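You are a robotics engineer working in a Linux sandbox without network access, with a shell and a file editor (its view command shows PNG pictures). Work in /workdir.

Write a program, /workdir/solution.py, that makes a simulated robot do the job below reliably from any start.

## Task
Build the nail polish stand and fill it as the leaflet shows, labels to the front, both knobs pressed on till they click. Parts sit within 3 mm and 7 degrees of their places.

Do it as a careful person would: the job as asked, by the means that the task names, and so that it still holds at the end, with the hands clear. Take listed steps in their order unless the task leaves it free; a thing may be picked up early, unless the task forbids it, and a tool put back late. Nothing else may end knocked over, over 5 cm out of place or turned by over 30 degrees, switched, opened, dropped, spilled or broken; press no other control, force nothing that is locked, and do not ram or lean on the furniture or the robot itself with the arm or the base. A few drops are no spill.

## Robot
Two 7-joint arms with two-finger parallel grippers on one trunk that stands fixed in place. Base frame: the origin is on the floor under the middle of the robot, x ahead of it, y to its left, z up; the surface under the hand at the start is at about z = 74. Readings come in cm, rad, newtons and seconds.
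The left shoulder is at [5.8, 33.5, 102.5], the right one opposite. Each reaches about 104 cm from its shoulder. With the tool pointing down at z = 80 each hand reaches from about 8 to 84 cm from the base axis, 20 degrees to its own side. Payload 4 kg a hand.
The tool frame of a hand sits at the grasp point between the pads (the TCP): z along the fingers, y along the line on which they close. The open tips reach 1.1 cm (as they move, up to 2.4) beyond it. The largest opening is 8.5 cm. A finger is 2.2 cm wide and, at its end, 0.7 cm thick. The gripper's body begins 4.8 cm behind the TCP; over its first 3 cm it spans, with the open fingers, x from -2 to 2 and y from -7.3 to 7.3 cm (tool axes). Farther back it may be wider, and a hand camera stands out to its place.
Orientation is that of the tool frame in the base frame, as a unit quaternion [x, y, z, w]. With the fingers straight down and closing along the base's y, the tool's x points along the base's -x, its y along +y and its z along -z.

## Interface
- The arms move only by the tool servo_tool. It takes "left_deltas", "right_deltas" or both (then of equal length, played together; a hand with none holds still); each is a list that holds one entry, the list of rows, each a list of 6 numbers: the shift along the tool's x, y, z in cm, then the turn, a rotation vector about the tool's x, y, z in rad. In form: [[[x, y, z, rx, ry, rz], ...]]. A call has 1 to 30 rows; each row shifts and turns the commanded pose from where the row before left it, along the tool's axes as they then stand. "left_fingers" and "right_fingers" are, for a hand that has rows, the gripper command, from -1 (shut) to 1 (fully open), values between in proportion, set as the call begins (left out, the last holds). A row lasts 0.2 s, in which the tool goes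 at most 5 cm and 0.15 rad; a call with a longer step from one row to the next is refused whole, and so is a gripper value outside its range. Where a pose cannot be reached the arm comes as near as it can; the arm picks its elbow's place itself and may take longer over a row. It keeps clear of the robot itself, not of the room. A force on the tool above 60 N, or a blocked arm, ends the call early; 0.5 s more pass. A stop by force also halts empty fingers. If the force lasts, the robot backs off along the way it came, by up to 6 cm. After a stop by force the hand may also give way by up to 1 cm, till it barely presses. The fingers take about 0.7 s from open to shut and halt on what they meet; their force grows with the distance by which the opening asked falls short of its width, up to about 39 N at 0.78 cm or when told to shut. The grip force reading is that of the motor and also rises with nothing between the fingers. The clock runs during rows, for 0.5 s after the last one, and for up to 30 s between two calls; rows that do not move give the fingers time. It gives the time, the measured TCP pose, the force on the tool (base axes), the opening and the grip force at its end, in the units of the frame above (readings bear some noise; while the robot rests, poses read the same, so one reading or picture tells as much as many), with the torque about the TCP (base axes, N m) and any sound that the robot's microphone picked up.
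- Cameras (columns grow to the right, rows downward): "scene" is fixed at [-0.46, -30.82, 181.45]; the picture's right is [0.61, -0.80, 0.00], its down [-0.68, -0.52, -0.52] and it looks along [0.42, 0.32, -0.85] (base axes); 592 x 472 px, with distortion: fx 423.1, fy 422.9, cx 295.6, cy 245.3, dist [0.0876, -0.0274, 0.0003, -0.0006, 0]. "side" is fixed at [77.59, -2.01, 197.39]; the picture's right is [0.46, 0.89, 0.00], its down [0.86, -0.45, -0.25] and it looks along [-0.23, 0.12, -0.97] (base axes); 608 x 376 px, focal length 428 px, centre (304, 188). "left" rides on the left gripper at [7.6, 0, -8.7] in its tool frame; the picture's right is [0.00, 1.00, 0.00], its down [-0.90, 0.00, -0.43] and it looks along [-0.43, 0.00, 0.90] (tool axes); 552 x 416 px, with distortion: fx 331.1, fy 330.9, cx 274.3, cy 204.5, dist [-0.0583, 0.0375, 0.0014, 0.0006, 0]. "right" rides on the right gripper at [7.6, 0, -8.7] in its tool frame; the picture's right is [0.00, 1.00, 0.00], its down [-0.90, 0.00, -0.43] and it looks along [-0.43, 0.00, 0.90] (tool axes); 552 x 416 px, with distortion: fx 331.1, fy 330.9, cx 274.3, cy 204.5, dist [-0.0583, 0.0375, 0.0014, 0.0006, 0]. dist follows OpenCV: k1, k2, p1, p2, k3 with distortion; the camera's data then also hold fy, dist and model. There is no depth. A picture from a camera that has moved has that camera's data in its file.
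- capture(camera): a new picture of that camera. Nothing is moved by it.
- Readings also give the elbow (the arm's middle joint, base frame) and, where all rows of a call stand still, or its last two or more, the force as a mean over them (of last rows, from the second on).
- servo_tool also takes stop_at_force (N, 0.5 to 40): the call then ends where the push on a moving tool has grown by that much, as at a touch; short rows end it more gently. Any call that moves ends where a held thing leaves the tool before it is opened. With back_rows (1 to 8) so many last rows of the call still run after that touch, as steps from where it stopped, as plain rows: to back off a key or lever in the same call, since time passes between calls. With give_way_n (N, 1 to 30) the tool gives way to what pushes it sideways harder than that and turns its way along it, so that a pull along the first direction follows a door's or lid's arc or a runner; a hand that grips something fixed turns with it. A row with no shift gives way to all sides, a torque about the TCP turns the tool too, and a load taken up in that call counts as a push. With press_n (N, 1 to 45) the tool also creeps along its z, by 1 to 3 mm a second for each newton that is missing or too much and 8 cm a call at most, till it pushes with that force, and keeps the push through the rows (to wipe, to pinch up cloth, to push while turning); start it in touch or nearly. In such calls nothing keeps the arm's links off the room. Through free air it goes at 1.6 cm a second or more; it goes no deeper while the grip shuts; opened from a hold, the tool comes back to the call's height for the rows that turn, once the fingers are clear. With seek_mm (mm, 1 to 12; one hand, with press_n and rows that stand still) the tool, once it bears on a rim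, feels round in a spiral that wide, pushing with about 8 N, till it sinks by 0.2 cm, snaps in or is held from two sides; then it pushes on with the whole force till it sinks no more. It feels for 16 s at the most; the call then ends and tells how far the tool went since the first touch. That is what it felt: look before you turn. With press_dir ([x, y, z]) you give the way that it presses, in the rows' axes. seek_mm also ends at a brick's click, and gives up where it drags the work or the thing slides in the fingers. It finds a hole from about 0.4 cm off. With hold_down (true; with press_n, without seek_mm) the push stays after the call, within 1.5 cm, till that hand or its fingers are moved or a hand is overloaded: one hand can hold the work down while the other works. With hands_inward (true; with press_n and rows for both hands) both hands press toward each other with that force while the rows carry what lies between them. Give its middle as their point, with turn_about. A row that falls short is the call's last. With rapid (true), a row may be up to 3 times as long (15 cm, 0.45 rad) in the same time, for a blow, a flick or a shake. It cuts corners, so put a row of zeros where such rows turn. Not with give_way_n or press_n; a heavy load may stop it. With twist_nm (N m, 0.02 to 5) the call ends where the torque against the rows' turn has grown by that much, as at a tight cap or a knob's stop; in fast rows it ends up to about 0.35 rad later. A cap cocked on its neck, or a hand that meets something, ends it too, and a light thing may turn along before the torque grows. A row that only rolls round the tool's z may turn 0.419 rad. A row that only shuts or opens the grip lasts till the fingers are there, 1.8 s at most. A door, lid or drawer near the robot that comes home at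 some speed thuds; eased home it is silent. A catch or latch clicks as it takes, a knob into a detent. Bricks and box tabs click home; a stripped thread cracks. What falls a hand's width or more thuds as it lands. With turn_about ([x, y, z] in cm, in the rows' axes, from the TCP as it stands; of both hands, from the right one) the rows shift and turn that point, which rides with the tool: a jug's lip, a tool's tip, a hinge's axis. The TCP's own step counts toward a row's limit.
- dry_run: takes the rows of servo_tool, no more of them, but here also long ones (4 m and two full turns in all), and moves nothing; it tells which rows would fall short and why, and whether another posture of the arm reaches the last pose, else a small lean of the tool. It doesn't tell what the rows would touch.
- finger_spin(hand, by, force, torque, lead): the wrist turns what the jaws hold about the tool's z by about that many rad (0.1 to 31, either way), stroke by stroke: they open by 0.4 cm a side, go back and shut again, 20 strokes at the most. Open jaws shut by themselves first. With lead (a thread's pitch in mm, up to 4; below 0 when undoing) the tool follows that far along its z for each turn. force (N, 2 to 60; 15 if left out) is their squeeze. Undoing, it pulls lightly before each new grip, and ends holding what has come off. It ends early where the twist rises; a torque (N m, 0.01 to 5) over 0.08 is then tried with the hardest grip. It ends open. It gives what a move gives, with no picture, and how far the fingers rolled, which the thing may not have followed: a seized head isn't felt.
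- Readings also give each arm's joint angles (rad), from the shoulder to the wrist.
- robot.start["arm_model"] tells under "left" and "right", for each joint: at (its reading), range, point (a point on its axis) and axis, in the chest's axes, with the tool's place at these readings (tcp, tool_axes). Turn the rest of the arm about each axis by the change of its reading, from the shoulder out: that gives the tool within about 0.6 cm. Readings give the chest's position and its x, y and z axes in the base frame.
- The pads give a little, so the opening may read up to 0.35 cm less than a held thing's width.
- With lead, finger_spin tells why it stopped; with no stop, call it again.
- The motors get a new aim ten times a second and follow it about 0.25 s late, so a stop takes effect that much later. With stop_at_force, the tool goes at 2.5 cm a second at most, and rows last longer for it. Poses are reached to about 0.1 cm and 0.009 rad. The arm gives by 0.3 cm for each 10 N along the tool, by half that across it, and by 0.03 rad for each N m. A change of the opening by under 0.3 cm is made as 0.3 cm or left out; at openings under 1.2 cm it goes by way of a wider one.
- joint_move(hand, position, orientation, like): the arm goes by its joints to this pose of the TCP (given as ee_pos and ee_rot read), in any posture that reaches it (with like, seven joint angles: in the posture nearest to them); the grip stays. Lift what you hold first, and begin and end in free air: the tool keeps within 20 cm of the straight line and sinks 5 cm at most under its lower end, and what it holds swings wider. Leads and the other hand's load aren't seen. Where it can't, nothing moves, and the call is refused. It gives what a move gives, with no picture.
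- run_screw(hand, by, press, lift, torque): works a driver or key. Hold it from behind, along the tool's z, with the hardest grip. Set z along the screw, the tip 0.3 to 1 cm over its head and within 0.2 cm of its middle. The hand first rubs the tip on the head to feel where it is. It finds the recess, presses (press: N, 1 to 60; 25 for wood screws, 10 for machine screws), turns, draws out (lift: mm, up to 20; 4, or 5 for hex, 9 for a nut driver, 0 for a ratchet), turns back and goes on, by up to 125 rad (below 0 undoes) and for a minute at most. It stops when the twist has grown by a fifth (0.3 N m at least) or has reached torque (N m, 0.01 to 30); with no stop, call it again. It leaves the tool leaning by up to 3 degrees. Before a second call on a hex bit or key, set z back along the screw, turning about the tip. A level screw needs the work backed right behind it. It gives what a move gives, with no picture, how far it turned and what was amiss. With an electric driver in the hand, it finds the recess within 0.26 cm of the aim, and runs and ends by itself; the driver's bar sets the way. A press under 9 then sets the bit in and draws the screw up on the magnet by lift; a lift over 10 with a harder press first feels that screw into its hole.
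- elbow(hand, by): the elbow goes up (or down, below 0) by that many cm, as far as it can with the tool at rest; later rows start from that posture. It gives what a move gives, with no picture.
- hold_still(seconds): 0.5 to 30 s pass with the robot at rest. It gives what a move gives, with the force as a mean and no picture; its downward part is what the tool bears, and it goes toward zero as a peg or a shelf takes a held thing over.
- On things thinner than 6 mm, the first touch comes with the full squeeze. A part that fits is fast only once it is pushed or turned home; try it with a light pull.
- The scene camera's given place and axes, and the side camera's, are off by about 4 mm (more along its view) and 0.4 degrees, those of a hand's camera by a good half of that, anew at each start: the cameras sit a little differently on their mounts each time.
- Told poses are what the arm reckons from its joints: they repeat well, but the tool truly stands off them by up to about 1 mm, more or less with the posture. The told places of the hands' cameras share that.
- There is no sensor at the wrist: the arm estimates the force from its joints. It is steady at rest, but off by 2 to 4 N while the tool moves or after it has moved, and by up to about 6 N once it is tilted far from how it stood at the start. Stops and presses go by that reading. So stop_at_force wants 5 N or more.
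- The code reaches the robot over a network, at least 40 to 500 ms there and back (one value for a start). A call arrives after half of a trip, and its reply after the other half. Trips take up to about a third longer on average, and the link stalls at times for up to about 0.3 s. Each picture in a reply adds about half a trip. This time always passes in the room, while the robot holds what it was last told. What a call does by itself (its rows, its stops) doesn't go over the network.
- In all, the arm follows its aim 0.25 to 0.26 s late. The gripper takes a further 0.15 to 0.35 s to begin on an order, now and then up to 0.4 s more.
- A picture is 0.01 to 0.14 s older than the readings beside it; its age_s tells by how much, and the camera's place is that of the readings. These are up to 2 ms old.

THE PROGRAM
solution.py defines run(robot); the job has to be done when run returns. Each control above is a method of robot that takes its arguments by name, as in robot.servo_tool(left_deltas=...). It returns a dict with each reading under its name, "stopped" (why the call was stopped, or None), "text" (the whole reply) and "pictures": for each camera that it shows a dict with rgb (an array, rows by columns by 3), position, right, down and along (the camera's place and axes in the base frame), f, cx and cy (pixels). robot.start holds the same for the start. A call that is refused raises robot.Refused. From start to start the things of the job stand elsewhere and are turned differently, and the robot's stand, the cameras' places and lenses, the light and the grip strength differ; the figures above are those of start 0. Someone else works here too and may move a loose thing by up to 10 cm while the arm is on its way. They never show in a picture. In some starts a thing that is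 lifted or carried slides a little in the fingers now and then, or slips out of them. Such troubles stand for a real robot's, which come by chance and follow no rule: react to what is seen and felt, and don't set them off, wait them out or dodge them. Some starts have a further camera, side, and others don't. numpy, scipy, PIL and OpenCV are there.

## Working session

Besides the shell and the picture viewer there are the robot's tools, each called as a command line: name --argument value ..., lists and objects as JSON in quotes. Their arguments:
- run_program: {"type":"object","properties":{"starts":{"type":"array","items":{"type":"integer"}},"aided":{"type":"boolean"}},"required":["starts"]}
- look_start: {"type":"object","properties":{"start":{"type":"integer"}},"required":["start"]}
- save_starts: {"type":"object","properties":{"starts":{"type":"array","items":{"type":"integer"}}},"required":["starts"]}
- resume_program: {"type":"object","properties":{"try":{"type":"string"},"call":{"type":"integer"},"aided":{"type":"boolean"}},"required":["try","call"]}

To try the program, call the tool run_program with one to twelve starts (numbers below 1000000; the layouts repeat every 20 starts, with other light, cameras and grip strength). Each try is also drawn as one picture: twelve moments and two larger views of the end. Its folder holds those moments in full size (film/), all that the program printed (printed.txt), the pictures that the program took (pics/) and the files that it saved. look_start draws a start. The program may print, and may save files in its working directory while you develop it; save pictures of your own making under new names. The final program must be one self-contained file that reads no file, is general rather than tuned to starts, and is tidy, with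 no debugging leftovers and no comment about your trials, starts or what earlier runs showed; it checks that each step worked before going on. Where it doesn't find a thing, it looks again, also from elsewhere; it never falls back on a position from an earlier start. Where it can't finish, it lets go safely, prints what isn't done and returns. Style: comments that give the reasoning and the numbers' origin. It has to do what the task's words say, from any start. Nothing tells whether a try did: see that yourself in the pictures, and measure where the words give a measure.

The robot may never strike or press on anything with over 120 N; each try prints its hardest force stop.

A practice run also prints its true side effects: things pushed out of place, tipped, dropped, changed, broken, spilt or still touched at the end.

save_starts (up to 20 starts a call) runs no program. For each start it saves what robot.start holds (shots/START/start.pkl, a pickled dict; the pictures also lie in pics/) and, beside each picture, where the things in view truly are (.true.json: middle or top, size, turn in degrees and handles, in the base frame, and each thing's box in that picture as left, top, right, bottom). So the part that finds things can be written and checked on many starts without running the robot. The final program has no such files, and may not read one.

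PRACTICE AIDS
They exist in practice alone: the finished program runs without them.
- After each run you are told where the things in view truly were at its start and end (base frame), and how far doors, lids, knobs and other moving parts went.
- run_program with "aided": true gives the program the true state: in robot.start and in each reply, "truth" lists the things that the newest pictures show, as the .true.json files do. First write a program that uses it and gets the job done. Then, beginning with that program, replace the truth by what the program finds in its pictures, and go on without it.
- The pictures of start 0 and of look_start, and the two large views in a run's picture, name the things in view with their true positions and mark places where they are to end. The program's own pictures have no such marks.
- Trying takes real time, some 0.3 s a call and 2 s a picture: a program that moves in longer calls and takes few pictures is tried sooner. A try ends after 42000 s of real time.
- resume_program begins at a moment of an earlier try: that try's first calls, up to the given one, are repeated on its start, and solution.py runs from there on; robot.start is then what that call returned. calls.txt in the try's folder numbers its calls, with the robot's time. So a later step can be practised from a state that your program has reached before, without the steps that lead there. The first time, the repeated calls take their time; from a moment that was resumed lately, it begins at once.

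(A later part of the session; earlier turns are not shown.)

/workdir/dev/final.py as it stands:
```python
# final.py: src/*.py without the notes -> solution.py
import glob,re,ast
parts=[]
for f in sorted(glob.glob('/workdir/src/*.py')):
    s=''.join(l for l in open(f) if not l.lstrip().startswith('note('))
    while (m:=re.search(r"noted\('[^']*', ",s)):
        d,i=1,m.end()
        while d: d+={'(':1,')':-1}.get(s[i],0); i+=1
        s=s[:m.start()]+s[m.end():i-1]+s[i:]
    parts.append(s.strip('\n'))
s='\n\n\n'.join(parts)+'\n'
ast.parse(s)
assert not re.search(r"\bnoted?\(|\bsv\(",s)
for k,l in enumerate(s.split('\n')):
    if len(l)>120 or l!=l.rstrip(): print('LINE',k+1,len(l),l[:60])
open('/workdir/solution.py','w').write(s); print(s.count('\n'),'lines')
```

run_program --starts '[160,161,162,163,164,165,166,167,168,169,170,171]'

```text
start 160: the program ran to its end; ended at 939 s after 504 calls; force stops 0; side effects: none; picture: runs/035_start160/film.png
truly, at the start (base frame, cm): stand base middle [53.7, 6.1, 74.6], turned -87.0 degrees; stepped side middle [55.8, 23.0, 85.4], turned -86.0 degrees; stepped side middle [55.5, 27.0, 85.4], turned -86.0 degrees; back rail middle [55.0, 31.5, 77.0], turned 4.0 degrees; header sign middle [51.6, 46.1, 75.7], turned -170.0 degrees; three-well tier middle [45.1, -23.8, 74.7], turned -95.0 degrees; sealed polish middle [33.0, -35.2, 77.8], turned -105.0 degrees; sealed polish middle [37.2, -24.6, 77.8], turned -78.0 degrees; sealed polish middle [32.4, -14.2, 77.8], turned 90.0 degrees; four-well tier middle [64.8, -31.0, 74.7], turned 93.0 degrees; sealed polish middle [37.1, -11.6, 77.8], turned -92.0 degrees; sealed polish middle [34.8, 0.2, 77.8], turned 121.0 degrees; sealed polish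 middle [37.5, -32.4, 77.8], turned -85.0 degrees; sealed polish middle [31.9, -29.0, 77.8], turned -95.0 degrees; three-well tier middle [56.4, -22.5, 74.7], turned 86.0 degrees; sealed polish middle [39.8, -2.8, 77.8], turned -89.0 degrees
truly, at the end (base frame, cm): stand base middle [53.7, 6.1, 74.6], turned -87.0 degrees; stepped side middle [54.4, -3.4, 84.8], turned -87.0 degrees; stepped side middle [53.5, 15.6, 84.8], turned -87.0 degrees; back rail middle [60.1, 6.4, 85.2], turned 93.0 degrees; header sign middle [61.6, 6.5, 92.9], turned -87.0 degrees; three-well tier middle [56.8, 6.2, 84.1], turned -87.0 degrees; sealed polish middle [47.3, 10.4, 81.8], turned -88.0 degrees; sealed polish middle [47.5, 5.8, 81.8], turned -87.0 degrees; sealed polish middle [47.8, 1.2, 81.8], turned -87.0 degrees; four-well tier middle [52.2, 6.0, 81.1], turned 93.0 degrees; sealed polish middle [51.8, 12.9, 84.8], turned -88.0 degrees; sealed polish middle [52.0, 8.3, 84.8], turned -87.0 degrees; sealed polish middle [52.3, 3.8, 84.8], turned -87.0 degrees; sealed polish middle [52.5, -0.9, 84.8], turned -87.0 degrees; three-well tier middle [47.5, 5.8, 78.1], turned 93.0 degrees; sealed polish middle [56.5, 10.9, 87.8], turned -88.0 degrees
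The stand is built and filled.

start 161: the program ran to its end; ended at 981 s after 492 calls; force stops 0; side effects: none; picture: runs/035_start161/film.png
truly, at the start (base frame, cm): stand base middle [51.1, -6.2, 74.6], turned -99.0 degrees; stepped side middle [42.3, 12.7, 85.4], turned -86.0 degrees; stepped side middle [42.0, 16.6, 85.4], turned -86.0 degrees; back rail middle [41.5, 21.1, 77.0], turned 4.0 degrees; header sign middle [42.0, 42.3, 75.7], turned 79.0 degrees; three-well tier middle [40.5, -35.7, 74.7], turned -87.0 degrees; sealed polish middle [27.5, -40.3, 77.8], turned -2.0 degrees; sealed polish middle [32.4, -33.8, 77.8], turned -168.0 degrees; sealed polish middle [24.8, -22.0, 77.8], turned -91.0 degrees; four-well tier middle [60.4, -37.2, 74.7], turned -91.0 degrees; sealed polish middle [32.6, -23.8, 77.8], turned -76.0 degrees; sealed polish middle [34.3, -10.7, 77.8], turned -97.0 degrees; sealed polish middle [34.2, -43.6, 77.8], turned -102.0 degrees; sealed polish middle [24.9, -33.6, 77.8], turned -81.0 degrees; three-well tier middle [50.4, -37.8, 74.7], turned -92.0 degrees; sealed polish middle [35.8, -4.0, 77.8], turned -124.0 degrees
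truly, at the end (base frame, cm): stand base middle [51.1, -6.2, 74.6], turned -99.0 degrees; stepped side middle [49.9, -15.6, 84.8], turned -99.0 degrees; stepped side middle [52.8, 3.2, 84.8], turned -99.0 degrees; back rail middle [57.4, -7.2, 85.2], turned -99.0 degrees; header sign middle [59.0, -7.4, 92.9], turned 81.0 degrees; three-well tier middle [45.0, -5.2, 78.1], turned -99.0 degrees; sealed polish middle [45.7, -0.6, 81.8], turned -99.0 degrees; sealed polish middle [45.0, -5.2, 81.8], turned -99.0 degrees; sealed polish middle [44.3, -9.8, 81.8], turned -99.0 degrees; four-well tier middle [49.6, -5.9, 81.1], turned -99.0 degrees; sealed polish middle [50.6, 0.9, 84.8], turned -99.0 degrees; sealed polish middle [49.9, -3.7, 84.8], turned -98.0 degrees; sealed polish middle [49.3, -8.2, 84.8], turned -99.0 degrees; sealed polish middle [48.5, -12.8, 84.8], turned -98.0 degrees; three-well tier middle [54.1, -6.6, 84.1], turned -99.0 degrees; sealed polish middle [54.8, -2.0, 87.8], turned -99.0 degrees
The stand is built and filled.

start 162: the program ran to its end; ended at 875 s after 491 calls; force stops 0; side effects: none; picture: runs/035_start162/film.png
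truly, at the start (base frame, cm): stand base middle [54.2, 5.1, 74.6], turned -102.0 degrees; stepped side middle [56.3, 24.3, 85.4], turned -81.0 degrees; stepped side middle [55.7, 28.2, 85.4], turned -81.0 degrees; back rail middle [54.8, 32.6, 77.0], turned 9.0 degrees; header sign middle [43.8, 48.6, 75.7], turned 160.0 degrees; three-well tier middle [45.6, -27.4, 74.7], turned -82.0 degrees; sealed polish middle [30.9, -31.5, 77.8], turned -59.0 degrees; sealed polish middle [38.7, -25.0, 77.8], turned -85.0 degrees; sealed polish middle [34.0, -10.4, 77.8], turned -71.0 degrees; four-well tier middle [65.1, -25.9, 74.7], turned -83.0 degrees; sealed polish middle [47.2, -12.0, 77.8], turned -82.0 degrees; sealed polish middle [39.1, 5.8, 77.8], turned 65.0 degrees; sealed polish middle [36.4, -34.5, 77.8], turned -66.0 degrees; sealed polish middle [31.0, -26.1, 77.8], turned -111.0 degrees; three-well tier middle [55.0, -27.9, 74.7], turned -89.0 degrees; sealed polish middle [31.3, -1.0, 77.8], turned -109.0 degrees
truly, at the end (base frame, cm): stand base middle [54.2, 5.1, 74.6], turned -102.0 degrees; stepped side middle [52.4, -4.2, 84.8], turned -102.0 degrees; stepped side middle [56.4, 14.4, 84.8], turned -102.0 degrees; back rail middle [60.5, 3.8, 85.2], turned 78.0 degrees; header sign middle [61.9, 3.5, 92.9], turned 78.0 degrees; three-well tier middle [48.2, 6.4, 78.1], turned -102.0 degrees; sealed polish middle [49.1, 10.9, 81.8], turned -102.0 degrees; sealed polish middle [48.1, 6.5, 81.8], turned -102.0 degrees; sealed polish middle [47.2, 1.9, 81.8], turned -103.0 degrees; four-well tier middle [52.6, 5.5, 81.1], turned -102.0 degrees; sealed polish middle [54.1, 12.3, 84.8], turned -102.0 degrees; sealed polish middle [53.2, 7.7, 84.8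], turned -102.0 degrees; sealed polish middle [52.2, 3.2, 84.8], turned -102.0 degrees; sealed polish middle [51.2, -1.3, 84.8], turned -102.0 degrees; three-well tier middle [57.2, 4.5, 84.1], turned -102.0 degrees; sealed polish middle [58.1, 9.0, 87.8], turned -102.0 degrees
The stand is built and filled.

start 163: the program ran to its end; ended at 1122 s after 567 calls; force stops 0; side effects: none; picture: runs/035_start163/film.png
truly, at the start (base frame, cm): stand base middle [38.4, -8.0, 74.6], turned 180.0 degrees; stepped side middle [49.6, 11.1, 85.4], turned -95.0 degrees; stepped side middle [50.0, 15.1, 85.4], turned -95.0 degrees; back rail middle [50.2, 19.6, 77.0], turned -5.0 degrees; header sign middle [43.9, 29.7, 75.7], turned -6.0 degrees; three-well tier middle [42.9, -38.0, 74.7], turned -86.0 degrees; sealed polish middle [33.4, -52.1, 77.8], turned -108.0 degrees; sealed polish middle [35.7, -39.0, 77.8], turned -85.0 degrees; sealed polish middle [27.8, -26.5, 77.8], turned -103.0 degrees; four-well tier middle [58.6, -33.2, 74.7], turned -95.0 degrees; sealed polish middle [36.3, -28.1, 77.8], turned -89.0 degrees; sealed polish middle [29.2, -21.7, 77.8], turned -86.0 degrees; sealed polish middle [33.2, -46.8, 77.8], turned -95.0 degrees; sealed polish middle [27.4, -43.2, 77.8], turned -64.0 degrees; three-well tier middle [50.4, -36.7, 74.7], turned -86.0 degrees; sealed polish middle [35.1, -20.9, 77.8], turned -105.0 degrees
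truly, at the end (base frame, cm): stand base middle [38.4, -8.0, 74.6], turned 180.0 degrees; stepped side middle [28.9, -8.1, 84.8], turned 180.0 degrees; stepped side middle [47.9, -8.3, 84.8], turned 180.0 degrees; back rail middle [38.4, -14.4, 85.2], turned 0.0 degrees; header sign middle [38.4, -15.9, 92.9], turned 0.0 degrees; three-well tier middle [38.4, -11.0, 84.1], turned 0.0 degrees; sealed polish middle [43.1, -1.8, 81.8], turned -180.0 degrees; sealed polish middle [38.5, -1.7, 81.8], turned -180.0 degrees; sealed polish middle [33.8, -1.8, 81.8], turned 179.0 degrees; four-well tier middle [38.4, -6.4, 81.1], turned 180.0 degrees; sealed polish middle [45.3, -6.4, 84.8], turned 180.0 degrees; sealed polish middle [40.6, -6.4, 84.8], turned 180.0 degrees; sealed polish middle [36.1, -6.4, 84.8], turned 180.0 degrees; sealed polish middle [31.5, -6.3, 84.8], turned -180.0 degrees; three-well tier middle [38.4, -1.8, 78.1], turned 0.0 degrees; sealed polish middle [42.9, -11.0, 87.8], turned 179.0 degrees
The stand is built and filled.

start 164: the program ran to its end; ended at 907 s after 500 calls; force stops 0; side effects: none; picture: runs/035_start164/film.png
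truly, at the start (base frame, cm): stand base middle [47.9, -1.9, 74.6], turned -93.0 degrees; stepped side middle [55.2, 17.7, 85.4], turned -80.0 degrees; stepped side middle [54.5, 21.6, 85.4], turned -80.0 degrees; back rail middle [53.5, 26.0, 77.0], turned 10.0 degrees; header sign middle [46.0, 46.9, 75.7], turned -58.0 degrees; three-well tier middle [40.9, -32.6, 74.7], turned -90.0 degrees; sealed polish middle [35.3, -43.9, 77.8], turned -119.0 degrees; sealed polish middle [33.6, -31.0, 77.8], turned -119.0 degrees; sealed polish middle [31.0, -5.7, 77.8], turned -113.0 degrees; four-well tier middle [59.0, -28.5, 74.7], turned -89.0 degrees; sealed polish middle [27.1, -16.6, 77.8], turned -100.0 degrees; sealed polish middle [25.7, -8.8, 77.8], turned -102.0 degrees; sealed polish middle [29.1, -36.1, 77.8], turned -86.0 degrees; sealed polish middle [33.9, -37.8, 77.8], turned -67.0 degrees; three-well tier middle [48.3, -30.2, 74.7], turned -89.0 degrees; sealed polish middle [37.9, -18.2, 77.8], turned 91.0 degrees
truly, at the end (base frame, cm): stand base middle [47.9, -1.9, 74.6], turned -93.0 degrees; stepped side middle [47.5, -11.4, 84.8], turned -93.0 degrees; stepped side middle [48.7, 7.6, 84.8], turned -94.0 degrees; back rail middle [54.3, -2.3, 85.2], turned 86.0 degrees; header sign middle [55.8, -2.4, 92.9], turned -94.0 degrees; three-well tier middle [50.9, -2.1, 84.1], turned -94.0 degrees; sealed polish middle [41.9, 3.1, 81.8], turned -93.0 degrees; sealed polish middle [41.7, -1.6, 81.8], turned -94.0 degrees; sealed polish middle [41.4, -6.2, 81.8], turned -93.0 degrees; four-well tier middle [46.3, -1.8, 81.1], turned -93.0 degrees; sealed polish middle [46.6, 5.0, 84.8], turned -93.0 degrees; sealed polish middle [46.4, 0.5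, 84.8], turned -94.0 degrees; sealed polish middle [46.1, -4.1, 84.8], turned -93.0 degrees; sealed polish middle [45.9, -8.7, 84.8], turned -93.0 degrees; three-well tier middle [41.7, -1.5, 78.1], turned -93.0 degrees; sealed polish middle [51.2, 2.5, 87.8], turned -94.0 degrees
The stand is built and filled.

start 165: the program ran to its end; ended at 804 s after 496 calls; force stops 0; side effects: none; picture: runs/035_start165/film.png
truly, at the start (base frame, cm): stand base middle [51.3, 10.9, 74.6], turned -95.0 degrees; stepped side middle [56.6, 28.5, 85.4], turned -81.0 degrees; stepped side middle [56.0, 32.5, 85.4], turned -81.0 degrees; back rail middle [55.0, 36.9, 77.0], turned 9.0 degrees; header sign middle [54.1, 52.7, 75.7], turned -165.0 degrees; three-well tier middle [41.8, -15.2, 74.7], turned -91.0 degrees; sealed polish middle [29.4, -25.5, 77.8], turned -90.0 degrees; sealed polish middle [35.0, -21.0, 77.8], turned -70.0 degrees; sealed polish middle [25.6, 5.2, 77.8], turned -128.0 degrees; four-well tier middle [60.0, -15.6, 74.7], turned -104.0 degrees; sealed polish middle [34.3, 4.6, 77.8], turned -137.0 degrees; sealed polish middle [29.4, -0.9, 77.8], turned -87.0 degrees; sealed polish middle [39.9, -32.3, 77.8], turned -65.0 degrees; sealed polish middle [35.1, -26.1, 77.8], turned -37.0 degrees; three-well tier middle [50.0, -15.1, 74.7], turned -94.0 degrees; sealed polish middle [34.5, -4.1, 77.8], turned -116.0 degrees
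truly, at the end (base frame, cm): stand base middle [51.2, 10.9, 74.6], turned -95.0 degrees; stepped side middle [50.7, 1.4, 84.8], turned -95.0 degrees; stepped side middle [52.2, 20.3, 84.8], turned -95.0 degrees; back rail middle [57.6, 10.4, 85.2], turned 85.0 degrees; header sign middle [59.2, 10.2, 92.9], turned -94.0 degrees; three-well tier middle [54.2, 10.6, 84.1], turned -94.0 degrees; sealed polish middle [45.4, 15.9, 81.8], turned -94.0 degrees; sealed polish middle [45.0, 11.4, 81.8], turned -95.0 degrees; sealed polish middle [44.8, 6.7, 81.8], turned -94.0 degrees; four-well tier middle [49.6, 11.0, 81.1], turned -94.0 degrees; sealed polish middle [50.1, 17.9, 84.8], turned -94.0 degrees; sealed polish middle [49.8, 13.3, 84.8], turned -95.0 degrees; sealed polish middle [49.5, 8.7, 84.8], turned -94.0 degrees; sealed polish middle [49.1, 4.1, 84.8], turned -95.0 degrees; three-well tier middle [45.1, 11.4, 78.1], turned -94.0 degrees; sealed polish middle [54.6, 15.2, 87.8], turned -94.0 degrees
The stand is built and filled.

start 166: the program ran to its end; ended at 827 s after 483 calls; force stops 0; side effects: none; picture: runs/035_start166/film.png
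truly, at the start (base frame, cm): stand base middle [52.9, -7.7, 74.6], turned -96.0 degrees; stepped side middle [53.3, 12.1, 85.4], turned -82.0 degrees; stepped side middle [52.7, 16.1, 85.4], turned -82.0 degrees; back rail middle [51.9, 20.5, 77.0], turned 8.0 degrees; header sign middle [55.4, 31.8, 75.7], turned -155.0 degrees; three-well tier middle [46.5, -36.3, 74.7], turned -87.0 degrees; sealed polish middle [32.1, -46.1, 77.8], turned -109.0 degrees; sealed polish middle [37.7, -35.3, 77.8], turned -82.0 degrees; sealed polish middle [32.8, -20.1, 77.8], turned -86.0 degrees; four-well tier middle [60.6, -34.1, 74.7], turned -93.0 degrees; sealed polish middle [38.0, -22.2, 77.8], turned -78.0 degrees; sealed polish middle [33.7, -5.5, 77.8], turned 0.0 degrees; sealed polish middle [39.6, -41.2, 77.8], turned -79.0 degrees; sealed polish middle [30.8, -35.4, 77.8], turned -87.0 degrees; three-well tier middle [53.6, -34.2, 74.7], turned -87.0 degrees; sealed polish middle [38.2, -14.8, 77.8], turned -101.0 degrees
truly, at the end (base frame, cm): stand base middle [52.9, -7.7, 74.6], turned -96.0 degrees; stepped side middle [52.2, -17.2, 84.8], turned -96.0 degrees; stepped side middle [54.2, 1.7, 84.8], turned -96.0 degrees; back rail middle [59.3, -8.4, 85.2], turned -96.0 degrees; header sign middle [60.9, -8.5, 92.9], turned -96.0 degrees; three-well tier middle [46.8, -7.1, 78.1], turned -96.0 degrees; sealed polish middle [47.3, -2.4, 81.8], turned -96.0 degrees; sealed polish middle [46.9, -7.1, 81.8], turned -96.0 degrees; sealed polish middle [46.4, -11.6, 81.8], turned -96.0 degrees; four-well tier middle [51.4, -7.6, 81.1], turned -96.0 degrees; sealed polish middle [52.2, -0.7, 84.8], turned -96.0 degrees; sealed polish middle [51.6, -5.3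, 84.8], turned -96.0 degrees; sealed polish middle [51.2, -9.9, 84.8], turned -96.0 degrees; sealed polish middle [50.7, -14.4, 84.8], turned -95.0 degrees; three-well tier middle [56.0, -8.0, 84.1], turned -96.0 degrees; sealed polish middle [56.4, -3.4, 87.8], turned -96.0 degrees
The stand is built and filled.

start 167: the program ran to its end; ended at 1107 s after 520 calls; force stops 0; side effects: none; picture: runs/035_start167/film.png
truly, at the start (base frame, cm): stand base middle [51.6, 8.6, 74.6], turned -92.0 degrees; stepped side middle [46.6, 26.5, 85.4], turned -91.0 degrees; stepped side middle [46.6, 30.5, 85.4], turned -91.0 degrees; back rail middle [46.5, 35.0, 77.0], turned -1.0 degrees; header sign middle [41.3, 48.7, 75.7], turned -151.0 degrees; three-well tier middle [37.2, 8.4, 74.7], turned -88.0 degrees; sealed polish middle [32.4, -37.2, 77.8], turned -87.0 degrees; sealed polish middle [38.6, -28.7, 77.8], turned -89.0 degrees; sealed polish middle [26.2, -2.5, 77.8], turned -77.0 degrees; four-well tier middle [59.1, -30.8, 74.7], turned 92.0 degrees; sealed polish middle [45.4, -13.7, 77.8], turned -116.0 degrees; sealed polish middle [27.1, -11.1, 77.8], turned 173.0 degrees; sealed polish middle [32.5, -28.8, 77.8], turned 104.0 degrees; sealed polish middle [30.9, -23.7, 77.8], turned -103.0 degrees; three-well tier middle [47.2, -28.9, 74.7], turned -75.0 degrees; sealed polish middle [39.1, -13.0, 77.8], turned -94.0 degrees
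truly, at the end (base frame, cm): stand base middle [51.6, 8.7, 74.6], turned -92.0 degrees; stepped side middle [51.5, -0.8, 84.8], turned -92.0 degrees; stepped side middle [52.1, 18.1, 84.8], turned -92.0 degrees; back rail middle [58.0, 8.5, 85.2], turned 88.0 degrees; header sign middle [59.5, 8.4, 92.9], turned -92.0 degrees; three-well tier middle [45.4, 8.9, 78.1], turned -92.0 degrees; sealed polish middle [45.6, 13.5, 81.8], turned -91.0 degrees; sealed polish middle [45.4, 8.9, 81.8], turned -92.0 degrees; sealed polish middle [45.3, 4.2, 81.8], turned -92.0 degrees; four-well tier middle [50.0, 8.7, 81.1], turned 88.0 degrees; sealed polish middle [50.2, 15.6, 84.8], turned -92.0 degrees; sealed polish middle [50.1, 11.1, 84.8], turned -92.0 degrees; sealed polish middle [50.0, 6.4, 84.8], turned -92.0 degrees; sealed polish middle [49.8, 1.8, 84.8], turned -92.0 degrees; three-well tier middle [54.6, 8.6, 84.1], turned -92.0 degrees; sealed polish middle [54.7, 13.2, 87.8], turned -92.0 degrees
The stand is built and filled.

start 168: the program ran to its end; ended at 909 s after 495 calls; force stops 0; side effects: none; picture: runs/035_start168/film.png
truly, at the start (base frame, cm): stand base middle [54.1, 5.9, 74.6], turned -91.0 degrees; stepped side middle [55.1, 23.7, 85.4], turned -77.0 degrees; stepped side middle [54.2, 27.6, 85.4], turned -77.0 degrees; back rail middle [53.0, 31.9, 77.0], turned 13.0 degrees; header sign middle [43.3, 46.5, 75.7], turned -8.0 degrees; three-well tier middle [47.1, -24.1, 74.7], turned -97.0 degrees; sealed polish middle [33.0, -35.6, 77.8], turned 64.0 degrees; sealed polish middle [40.3, -27.3, 77.8], turned -90.0 degrees; sealed polish middle [30.1, -2.5, 77.8], turned -99.0 degrees; four-well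 tier middle [63.3, -24.4, 74.7], turned -86.0 degrees; sealed polish middle [32.0, -11.6, 77.8], turned -71.0 degrees; sealed polish middle [36.9, -13.1, 77.8], turned -99.0 degrees; sealed polish middle [35.5, -30.5, 77.8], turned 113.0 degrees; sealed polish middle [31.3, -24.2, 77.8], turned -77.0 degrees; three-well tier middle [55.9, -21.6, 74.7], turned -91.0 degrees; sealed polish middle [35.3, -0.7, 77.8], turned -115.0 degrees
truly, at the end (base frame, cm): stand base middle [54.1, 5.9, 74.6], turned -91.0 degrees; stepped side middle [54.2, -3.6, 84.8], turned -91.0 degrees; stepped side middle [54.4, 15.4, 84.8], turned -91.0 degrees; back rail middle [60.5, 5.8, 85.2], turned 89.0 degrees; header sign middle [62.0, 5.9, 92.9], turned -91.0 degrees; three-well tier middle [57.1, 5.9, 84.1], turned -91.0 degrees; sealed polish middle [48.0, 10.7, 81.8], turned -90.0 degrees; sealed polish middle [47.9, 6.0, 81.8], turned -91.0 degrees; sealed polish middle [47.9, 1.5, 81.8], turned -91.0 degrees; four-well tier middle [52.5, 5.9, 81.1], turned -91.0 degrees; sealed polish middle [52.6, 12.9, 84.8], turned -90.0 degrees; sealed polish middle [52.6, 8.2, 84.8], turned -91.0 degrees; sealed polish middle [52.5, 3.7, 84.8], turned -91.0 degrees; sealed polish middle [52.4, -1.0, 84.8], turned -91.0 degrees; three-well tier middle [47.9, 6.0, 78.1], turned -91.0 degrees; sealed polish middle [57.1, 10.5, 87.8], turned -91.0 degrees
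The stand is built and filled.

start 169: the program ran to its end; ended at 1527 s after 851 calls; force stops 0; side effects: none; picture: runs/035_start169/film.png
truly, at the start (base frame, cm): stand base middle [56.1, 10.0, 74.6], turned -96.0 degrees; stepped side middle [59.3, 27.4, 85.4], turned -88.0 degrees; stepped side middle [59.2, 31.4, 85.4], turned -88.0 degrees; back rail middle [58.8, 35.9, 77.0], turned 2.0 degrees; header sign middle [57.0, 45.8, 75.7], turned -164.0 degrees; three-well tier middle [45.7, -21.2, 74.7], turned -92.0 degrees; sealed polish middle [32.8, -27.1, 77.8], turned -110.0 degrees; sealed polish middle [38.9, -19.2, 77.8], turned -97.0 degrees; sealed polish middle [30.5, -9.1, 77.8], turned -100.0 degrees; four-well tier middle [62.8, -18.8, 74.7], turned -98.0 degrees; sealed polish middle [36.0, -8.0, 77.8], turned -173.0 degrees; sealed polish middle [31.7, 7.6, 77.8], turned -85.0 degrees; sealed polish middle [39.8, -24.7, 77.8], turned -101.0 degrees; sealed polish middle [31.6, -21.6, 77.8], turned 8.0 degrees; three-well tier middle [53.7, -19.0, 74.7], turned -84.0 degrees; sealed polish middle [40.4, 3.0, 77.8], turned -92.0 degrees
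truly, at the end (base frame, cm): stand base middle [56.1, 10.0, 74.6], turned -96.0 degrees; stepped side middle [55.3, 0.5, 84.8], turned -96.0 degrees; stepped side middle [57.2, 19.4, 84.8], turned -96.0 degrees; back rail middle [62.5, 9.4, 85.2], turned 84.0 degrees; header sign middle [63.9, 9.2, 92.9], turned -96.0 degrees; three-well tier middle [59.1, 9.7, 84.1], turned -96.0 degrees; sealed polish middle [50.4, 15.2, 81.8], turned -96.0 degrees; sealed polish middle [50.0, 10.6, 81.8], turned -96.0 degrees; sealed polish middle [49.5, 6.1, 81.8], turned -96.0 degrees; four-well tier middle [54.5, 10.2, 81.1], turned -96.0 degrees; sealed polish middle [55.2, 17.0, 84.8], turned -96.0 degrees; sealed polish middle [54.7, 12.4, 84.8], turned -96.0 degrees; sealed polish middle [54.3, 7.9, 84.8], turned -96.0 degrees; sealed polish middle [53.9, 3.2, 84.8], turned -96.0 degrees; three-well tier middle [49.9, 10.6, 78.1], turned -96.0 degrees; sealed polish middle [59.5, 14.2, 87.8], turned -97.0 degrees
Looking anew: the four-well tier was not between the fingers.
Looking anew: the purple bottle slipped out of the fingers.
Looking anew: the header slipped out of the fingers.
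The stand is built and filled.

start 170: the program ran to its end; ended at 956 s after 541 calls; force stops 0; side effects: none; picture: runs/035_start170/film.png
truly, at the start (base frame, cm): stand base middle [46.8, 7.2, 74.6], turned -179.0 degrees; stepped side middle [48.9, 26.5, 85.4], turned -92.0 degrees; stepped side middle [49.0, 30.5, 85.4], turned -92.0 degrees; back rail middle [49.0, 35.0, 77.0], turned -2.0 degrees; header sign middle [36.3, 41.5, 75.7], turned 178.0 degrees; three-well tier middle [40.8, -27.4, 74.7], turned -93.0 degrees; sealed polish middle [31.8, -35.3, 77.8], turned -91.0 degrees; sealed polish middle [34.4, -25.2, 77.8], turned -89.0 degrees; sealed polish middle [28.8, -14.0, 77.8], turned -72.0 degrees; four-well tier middle [57.2, -29.5, 74.7], turned -92.0 degrees; sealed polish middle [40.7, -9.5, 77.8], turned -94.0 degrees; sealed polish middle [26.0, -3.6, 77.8], turned -87.0 degrees; sealed polish middle [29.9, -30.7, 77.8], turned -102.0 degrees; sealed polish middle [28.0, -23.5, 77.8], turned -97.0 degrees; three-well tier middle [49.6, -21.7, 74.7], turned -94.0 degrees; sealed polish middle [46.6, -6.4, 77.8], turned -99.0 degrees
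truly, at the end (base frame, cm): stand base middle [46.8, 7.3, 74.6], turned -179.0 degrees; stepped side middle [37.3, 6.9, 84.8], turned -179.0 degrees; stepped side middle [56.3, 7.2, 84.8], turned -179.0 degrees; back rail middle [46.9, 0.9, 85.2], turned 1.0 degrees; header sign middle [46.9, -0.7, 92.9], turned -179.0 degrees; three-well tier middle [46.8, 4.2, 84.1], turned 1.0 degrees; sealed polish middle [51.3, 13.5, 81.8], turned -180.0 degrees; sealed polish middle [46.7, 13.5, 81.8], turned -180.0 degrees; sealed polish middle [42.1, 13.5, 81.8], turned -180.0 degrees; four-well tier middle [46.8, 8.8, 81.1], turned -179.0 degrees; sealed polish middle [53.7, 9.0, 84.8], turned -180.0 degrees; sealed polish middle [49.1, 8.9, 84.8], turned -179.0 degrees; sealed polish middle [44.5, 8.8, 84.8], turned -179.0 degrees; sealed polish middle [39.9, 8.7, 84.8], turned -180.0 degrees; three-well tier middle [46.7, 13.5, 78.1], turned -179.0 degrees; sealed polish middle [51.4, 4.3, 87.8], turned -179.0 degrees
The stand is built and filled.

start 171: the program ran to its end; ended at 949 s after 499 calls; force stops 0; side effects: none; picture: runs/035_start171/film.png
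truly, at the start (base frame, cm): stand base middle [57.8, 4.8, 74.6], turned -92.0 degrees; stepped side middle [61.9, 21.2, 85.4], turned -89.0 degrees; stepped side middle [61.8, 25.2, 85.4], turned -89.0 degrees; back rail middle [61.6, 29.7, 77.0], turned 1.0 degrees; header sign middle [56.3, 48.5, 75.7], turned -52.0 degrees; three-well tier middle [48.1, -27.1, 74.7], turned 93.0 degrees; sealed polish middle [38.2, -36.5, 77.8], turned -101.0 degrees; sealed polish middle [40.8, -24.4, 77.8], turned -96.0 degrees; sealed polish middle [45.4, -11.8, 77.8], turned -89.0 degrees; four-well tier middle [64.1, -30.9, 74.7], turned 94.0 degrees; sealed polish middle [40.2, -12.4, 77.8], turned -93.0 degrees; sealed polish middle [32.7, -2.1, 77.8], turned 143.0 degrees; sealed polish middle [33.8, -29.0, 77.8], turned -83.0 degrees; sealed polish middle [33.1, -13.7, 77.8], turned 168.0 degrees; three-well tier middle [55.6, -28.3, 74.7], turned -93.0 degrees; sealed polish middle [40.6, -4.8, 77.8], turned -80.0 degrees
truly, at the end (base frame, cm): stand base middle [57.8, 4.8, 74.6], turned -92.0 degrees; stepped side middle [57.6, -4.7, 84.8], turned -92.0 degrees; stepped side middle [58.4, 14.3, 84.8], turned -92.0 degrees; back rail middle [64.2, 4.6, 85.2], turned 88.0 degrees; header sign middle [65.7, 4.5, 92.9], turned -92.0 degrees; three-well tier middle [51.6, 5.1, 78.1], turned 88.0 degrees; sealed polish middle [51.8, 9.8, 81.8], turned -92.0 degrees; sealed polish middle [51.7, 5.1, 81.8], turned -93.0 degrees; sealed polish middle [51.5, 0.6, 81.8], turned -92.0 degrees; four-well tier middle [56.2, 4.9, 81.1], turned 88.0 degrees; sealed polish middle [56.5, 11.8, 84.8], turned -93.0 degrees; sealed polish middle [56.3, 7.1, 84.8], turned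 -93.0 degrees; sealed polish middle [56.1, 2.6, 84.8], turned -92.0 degrees; sealed polish middle [56.0, -2.0, 84.8], turned -92.0 degrees; three-well tier middle [60.8, 4.7, 84.1], turned -92.0 degrees; sealed polish middle [60.9, 9.3, 87.8], turned -92.0 degrees
The stand is built and filled.
```

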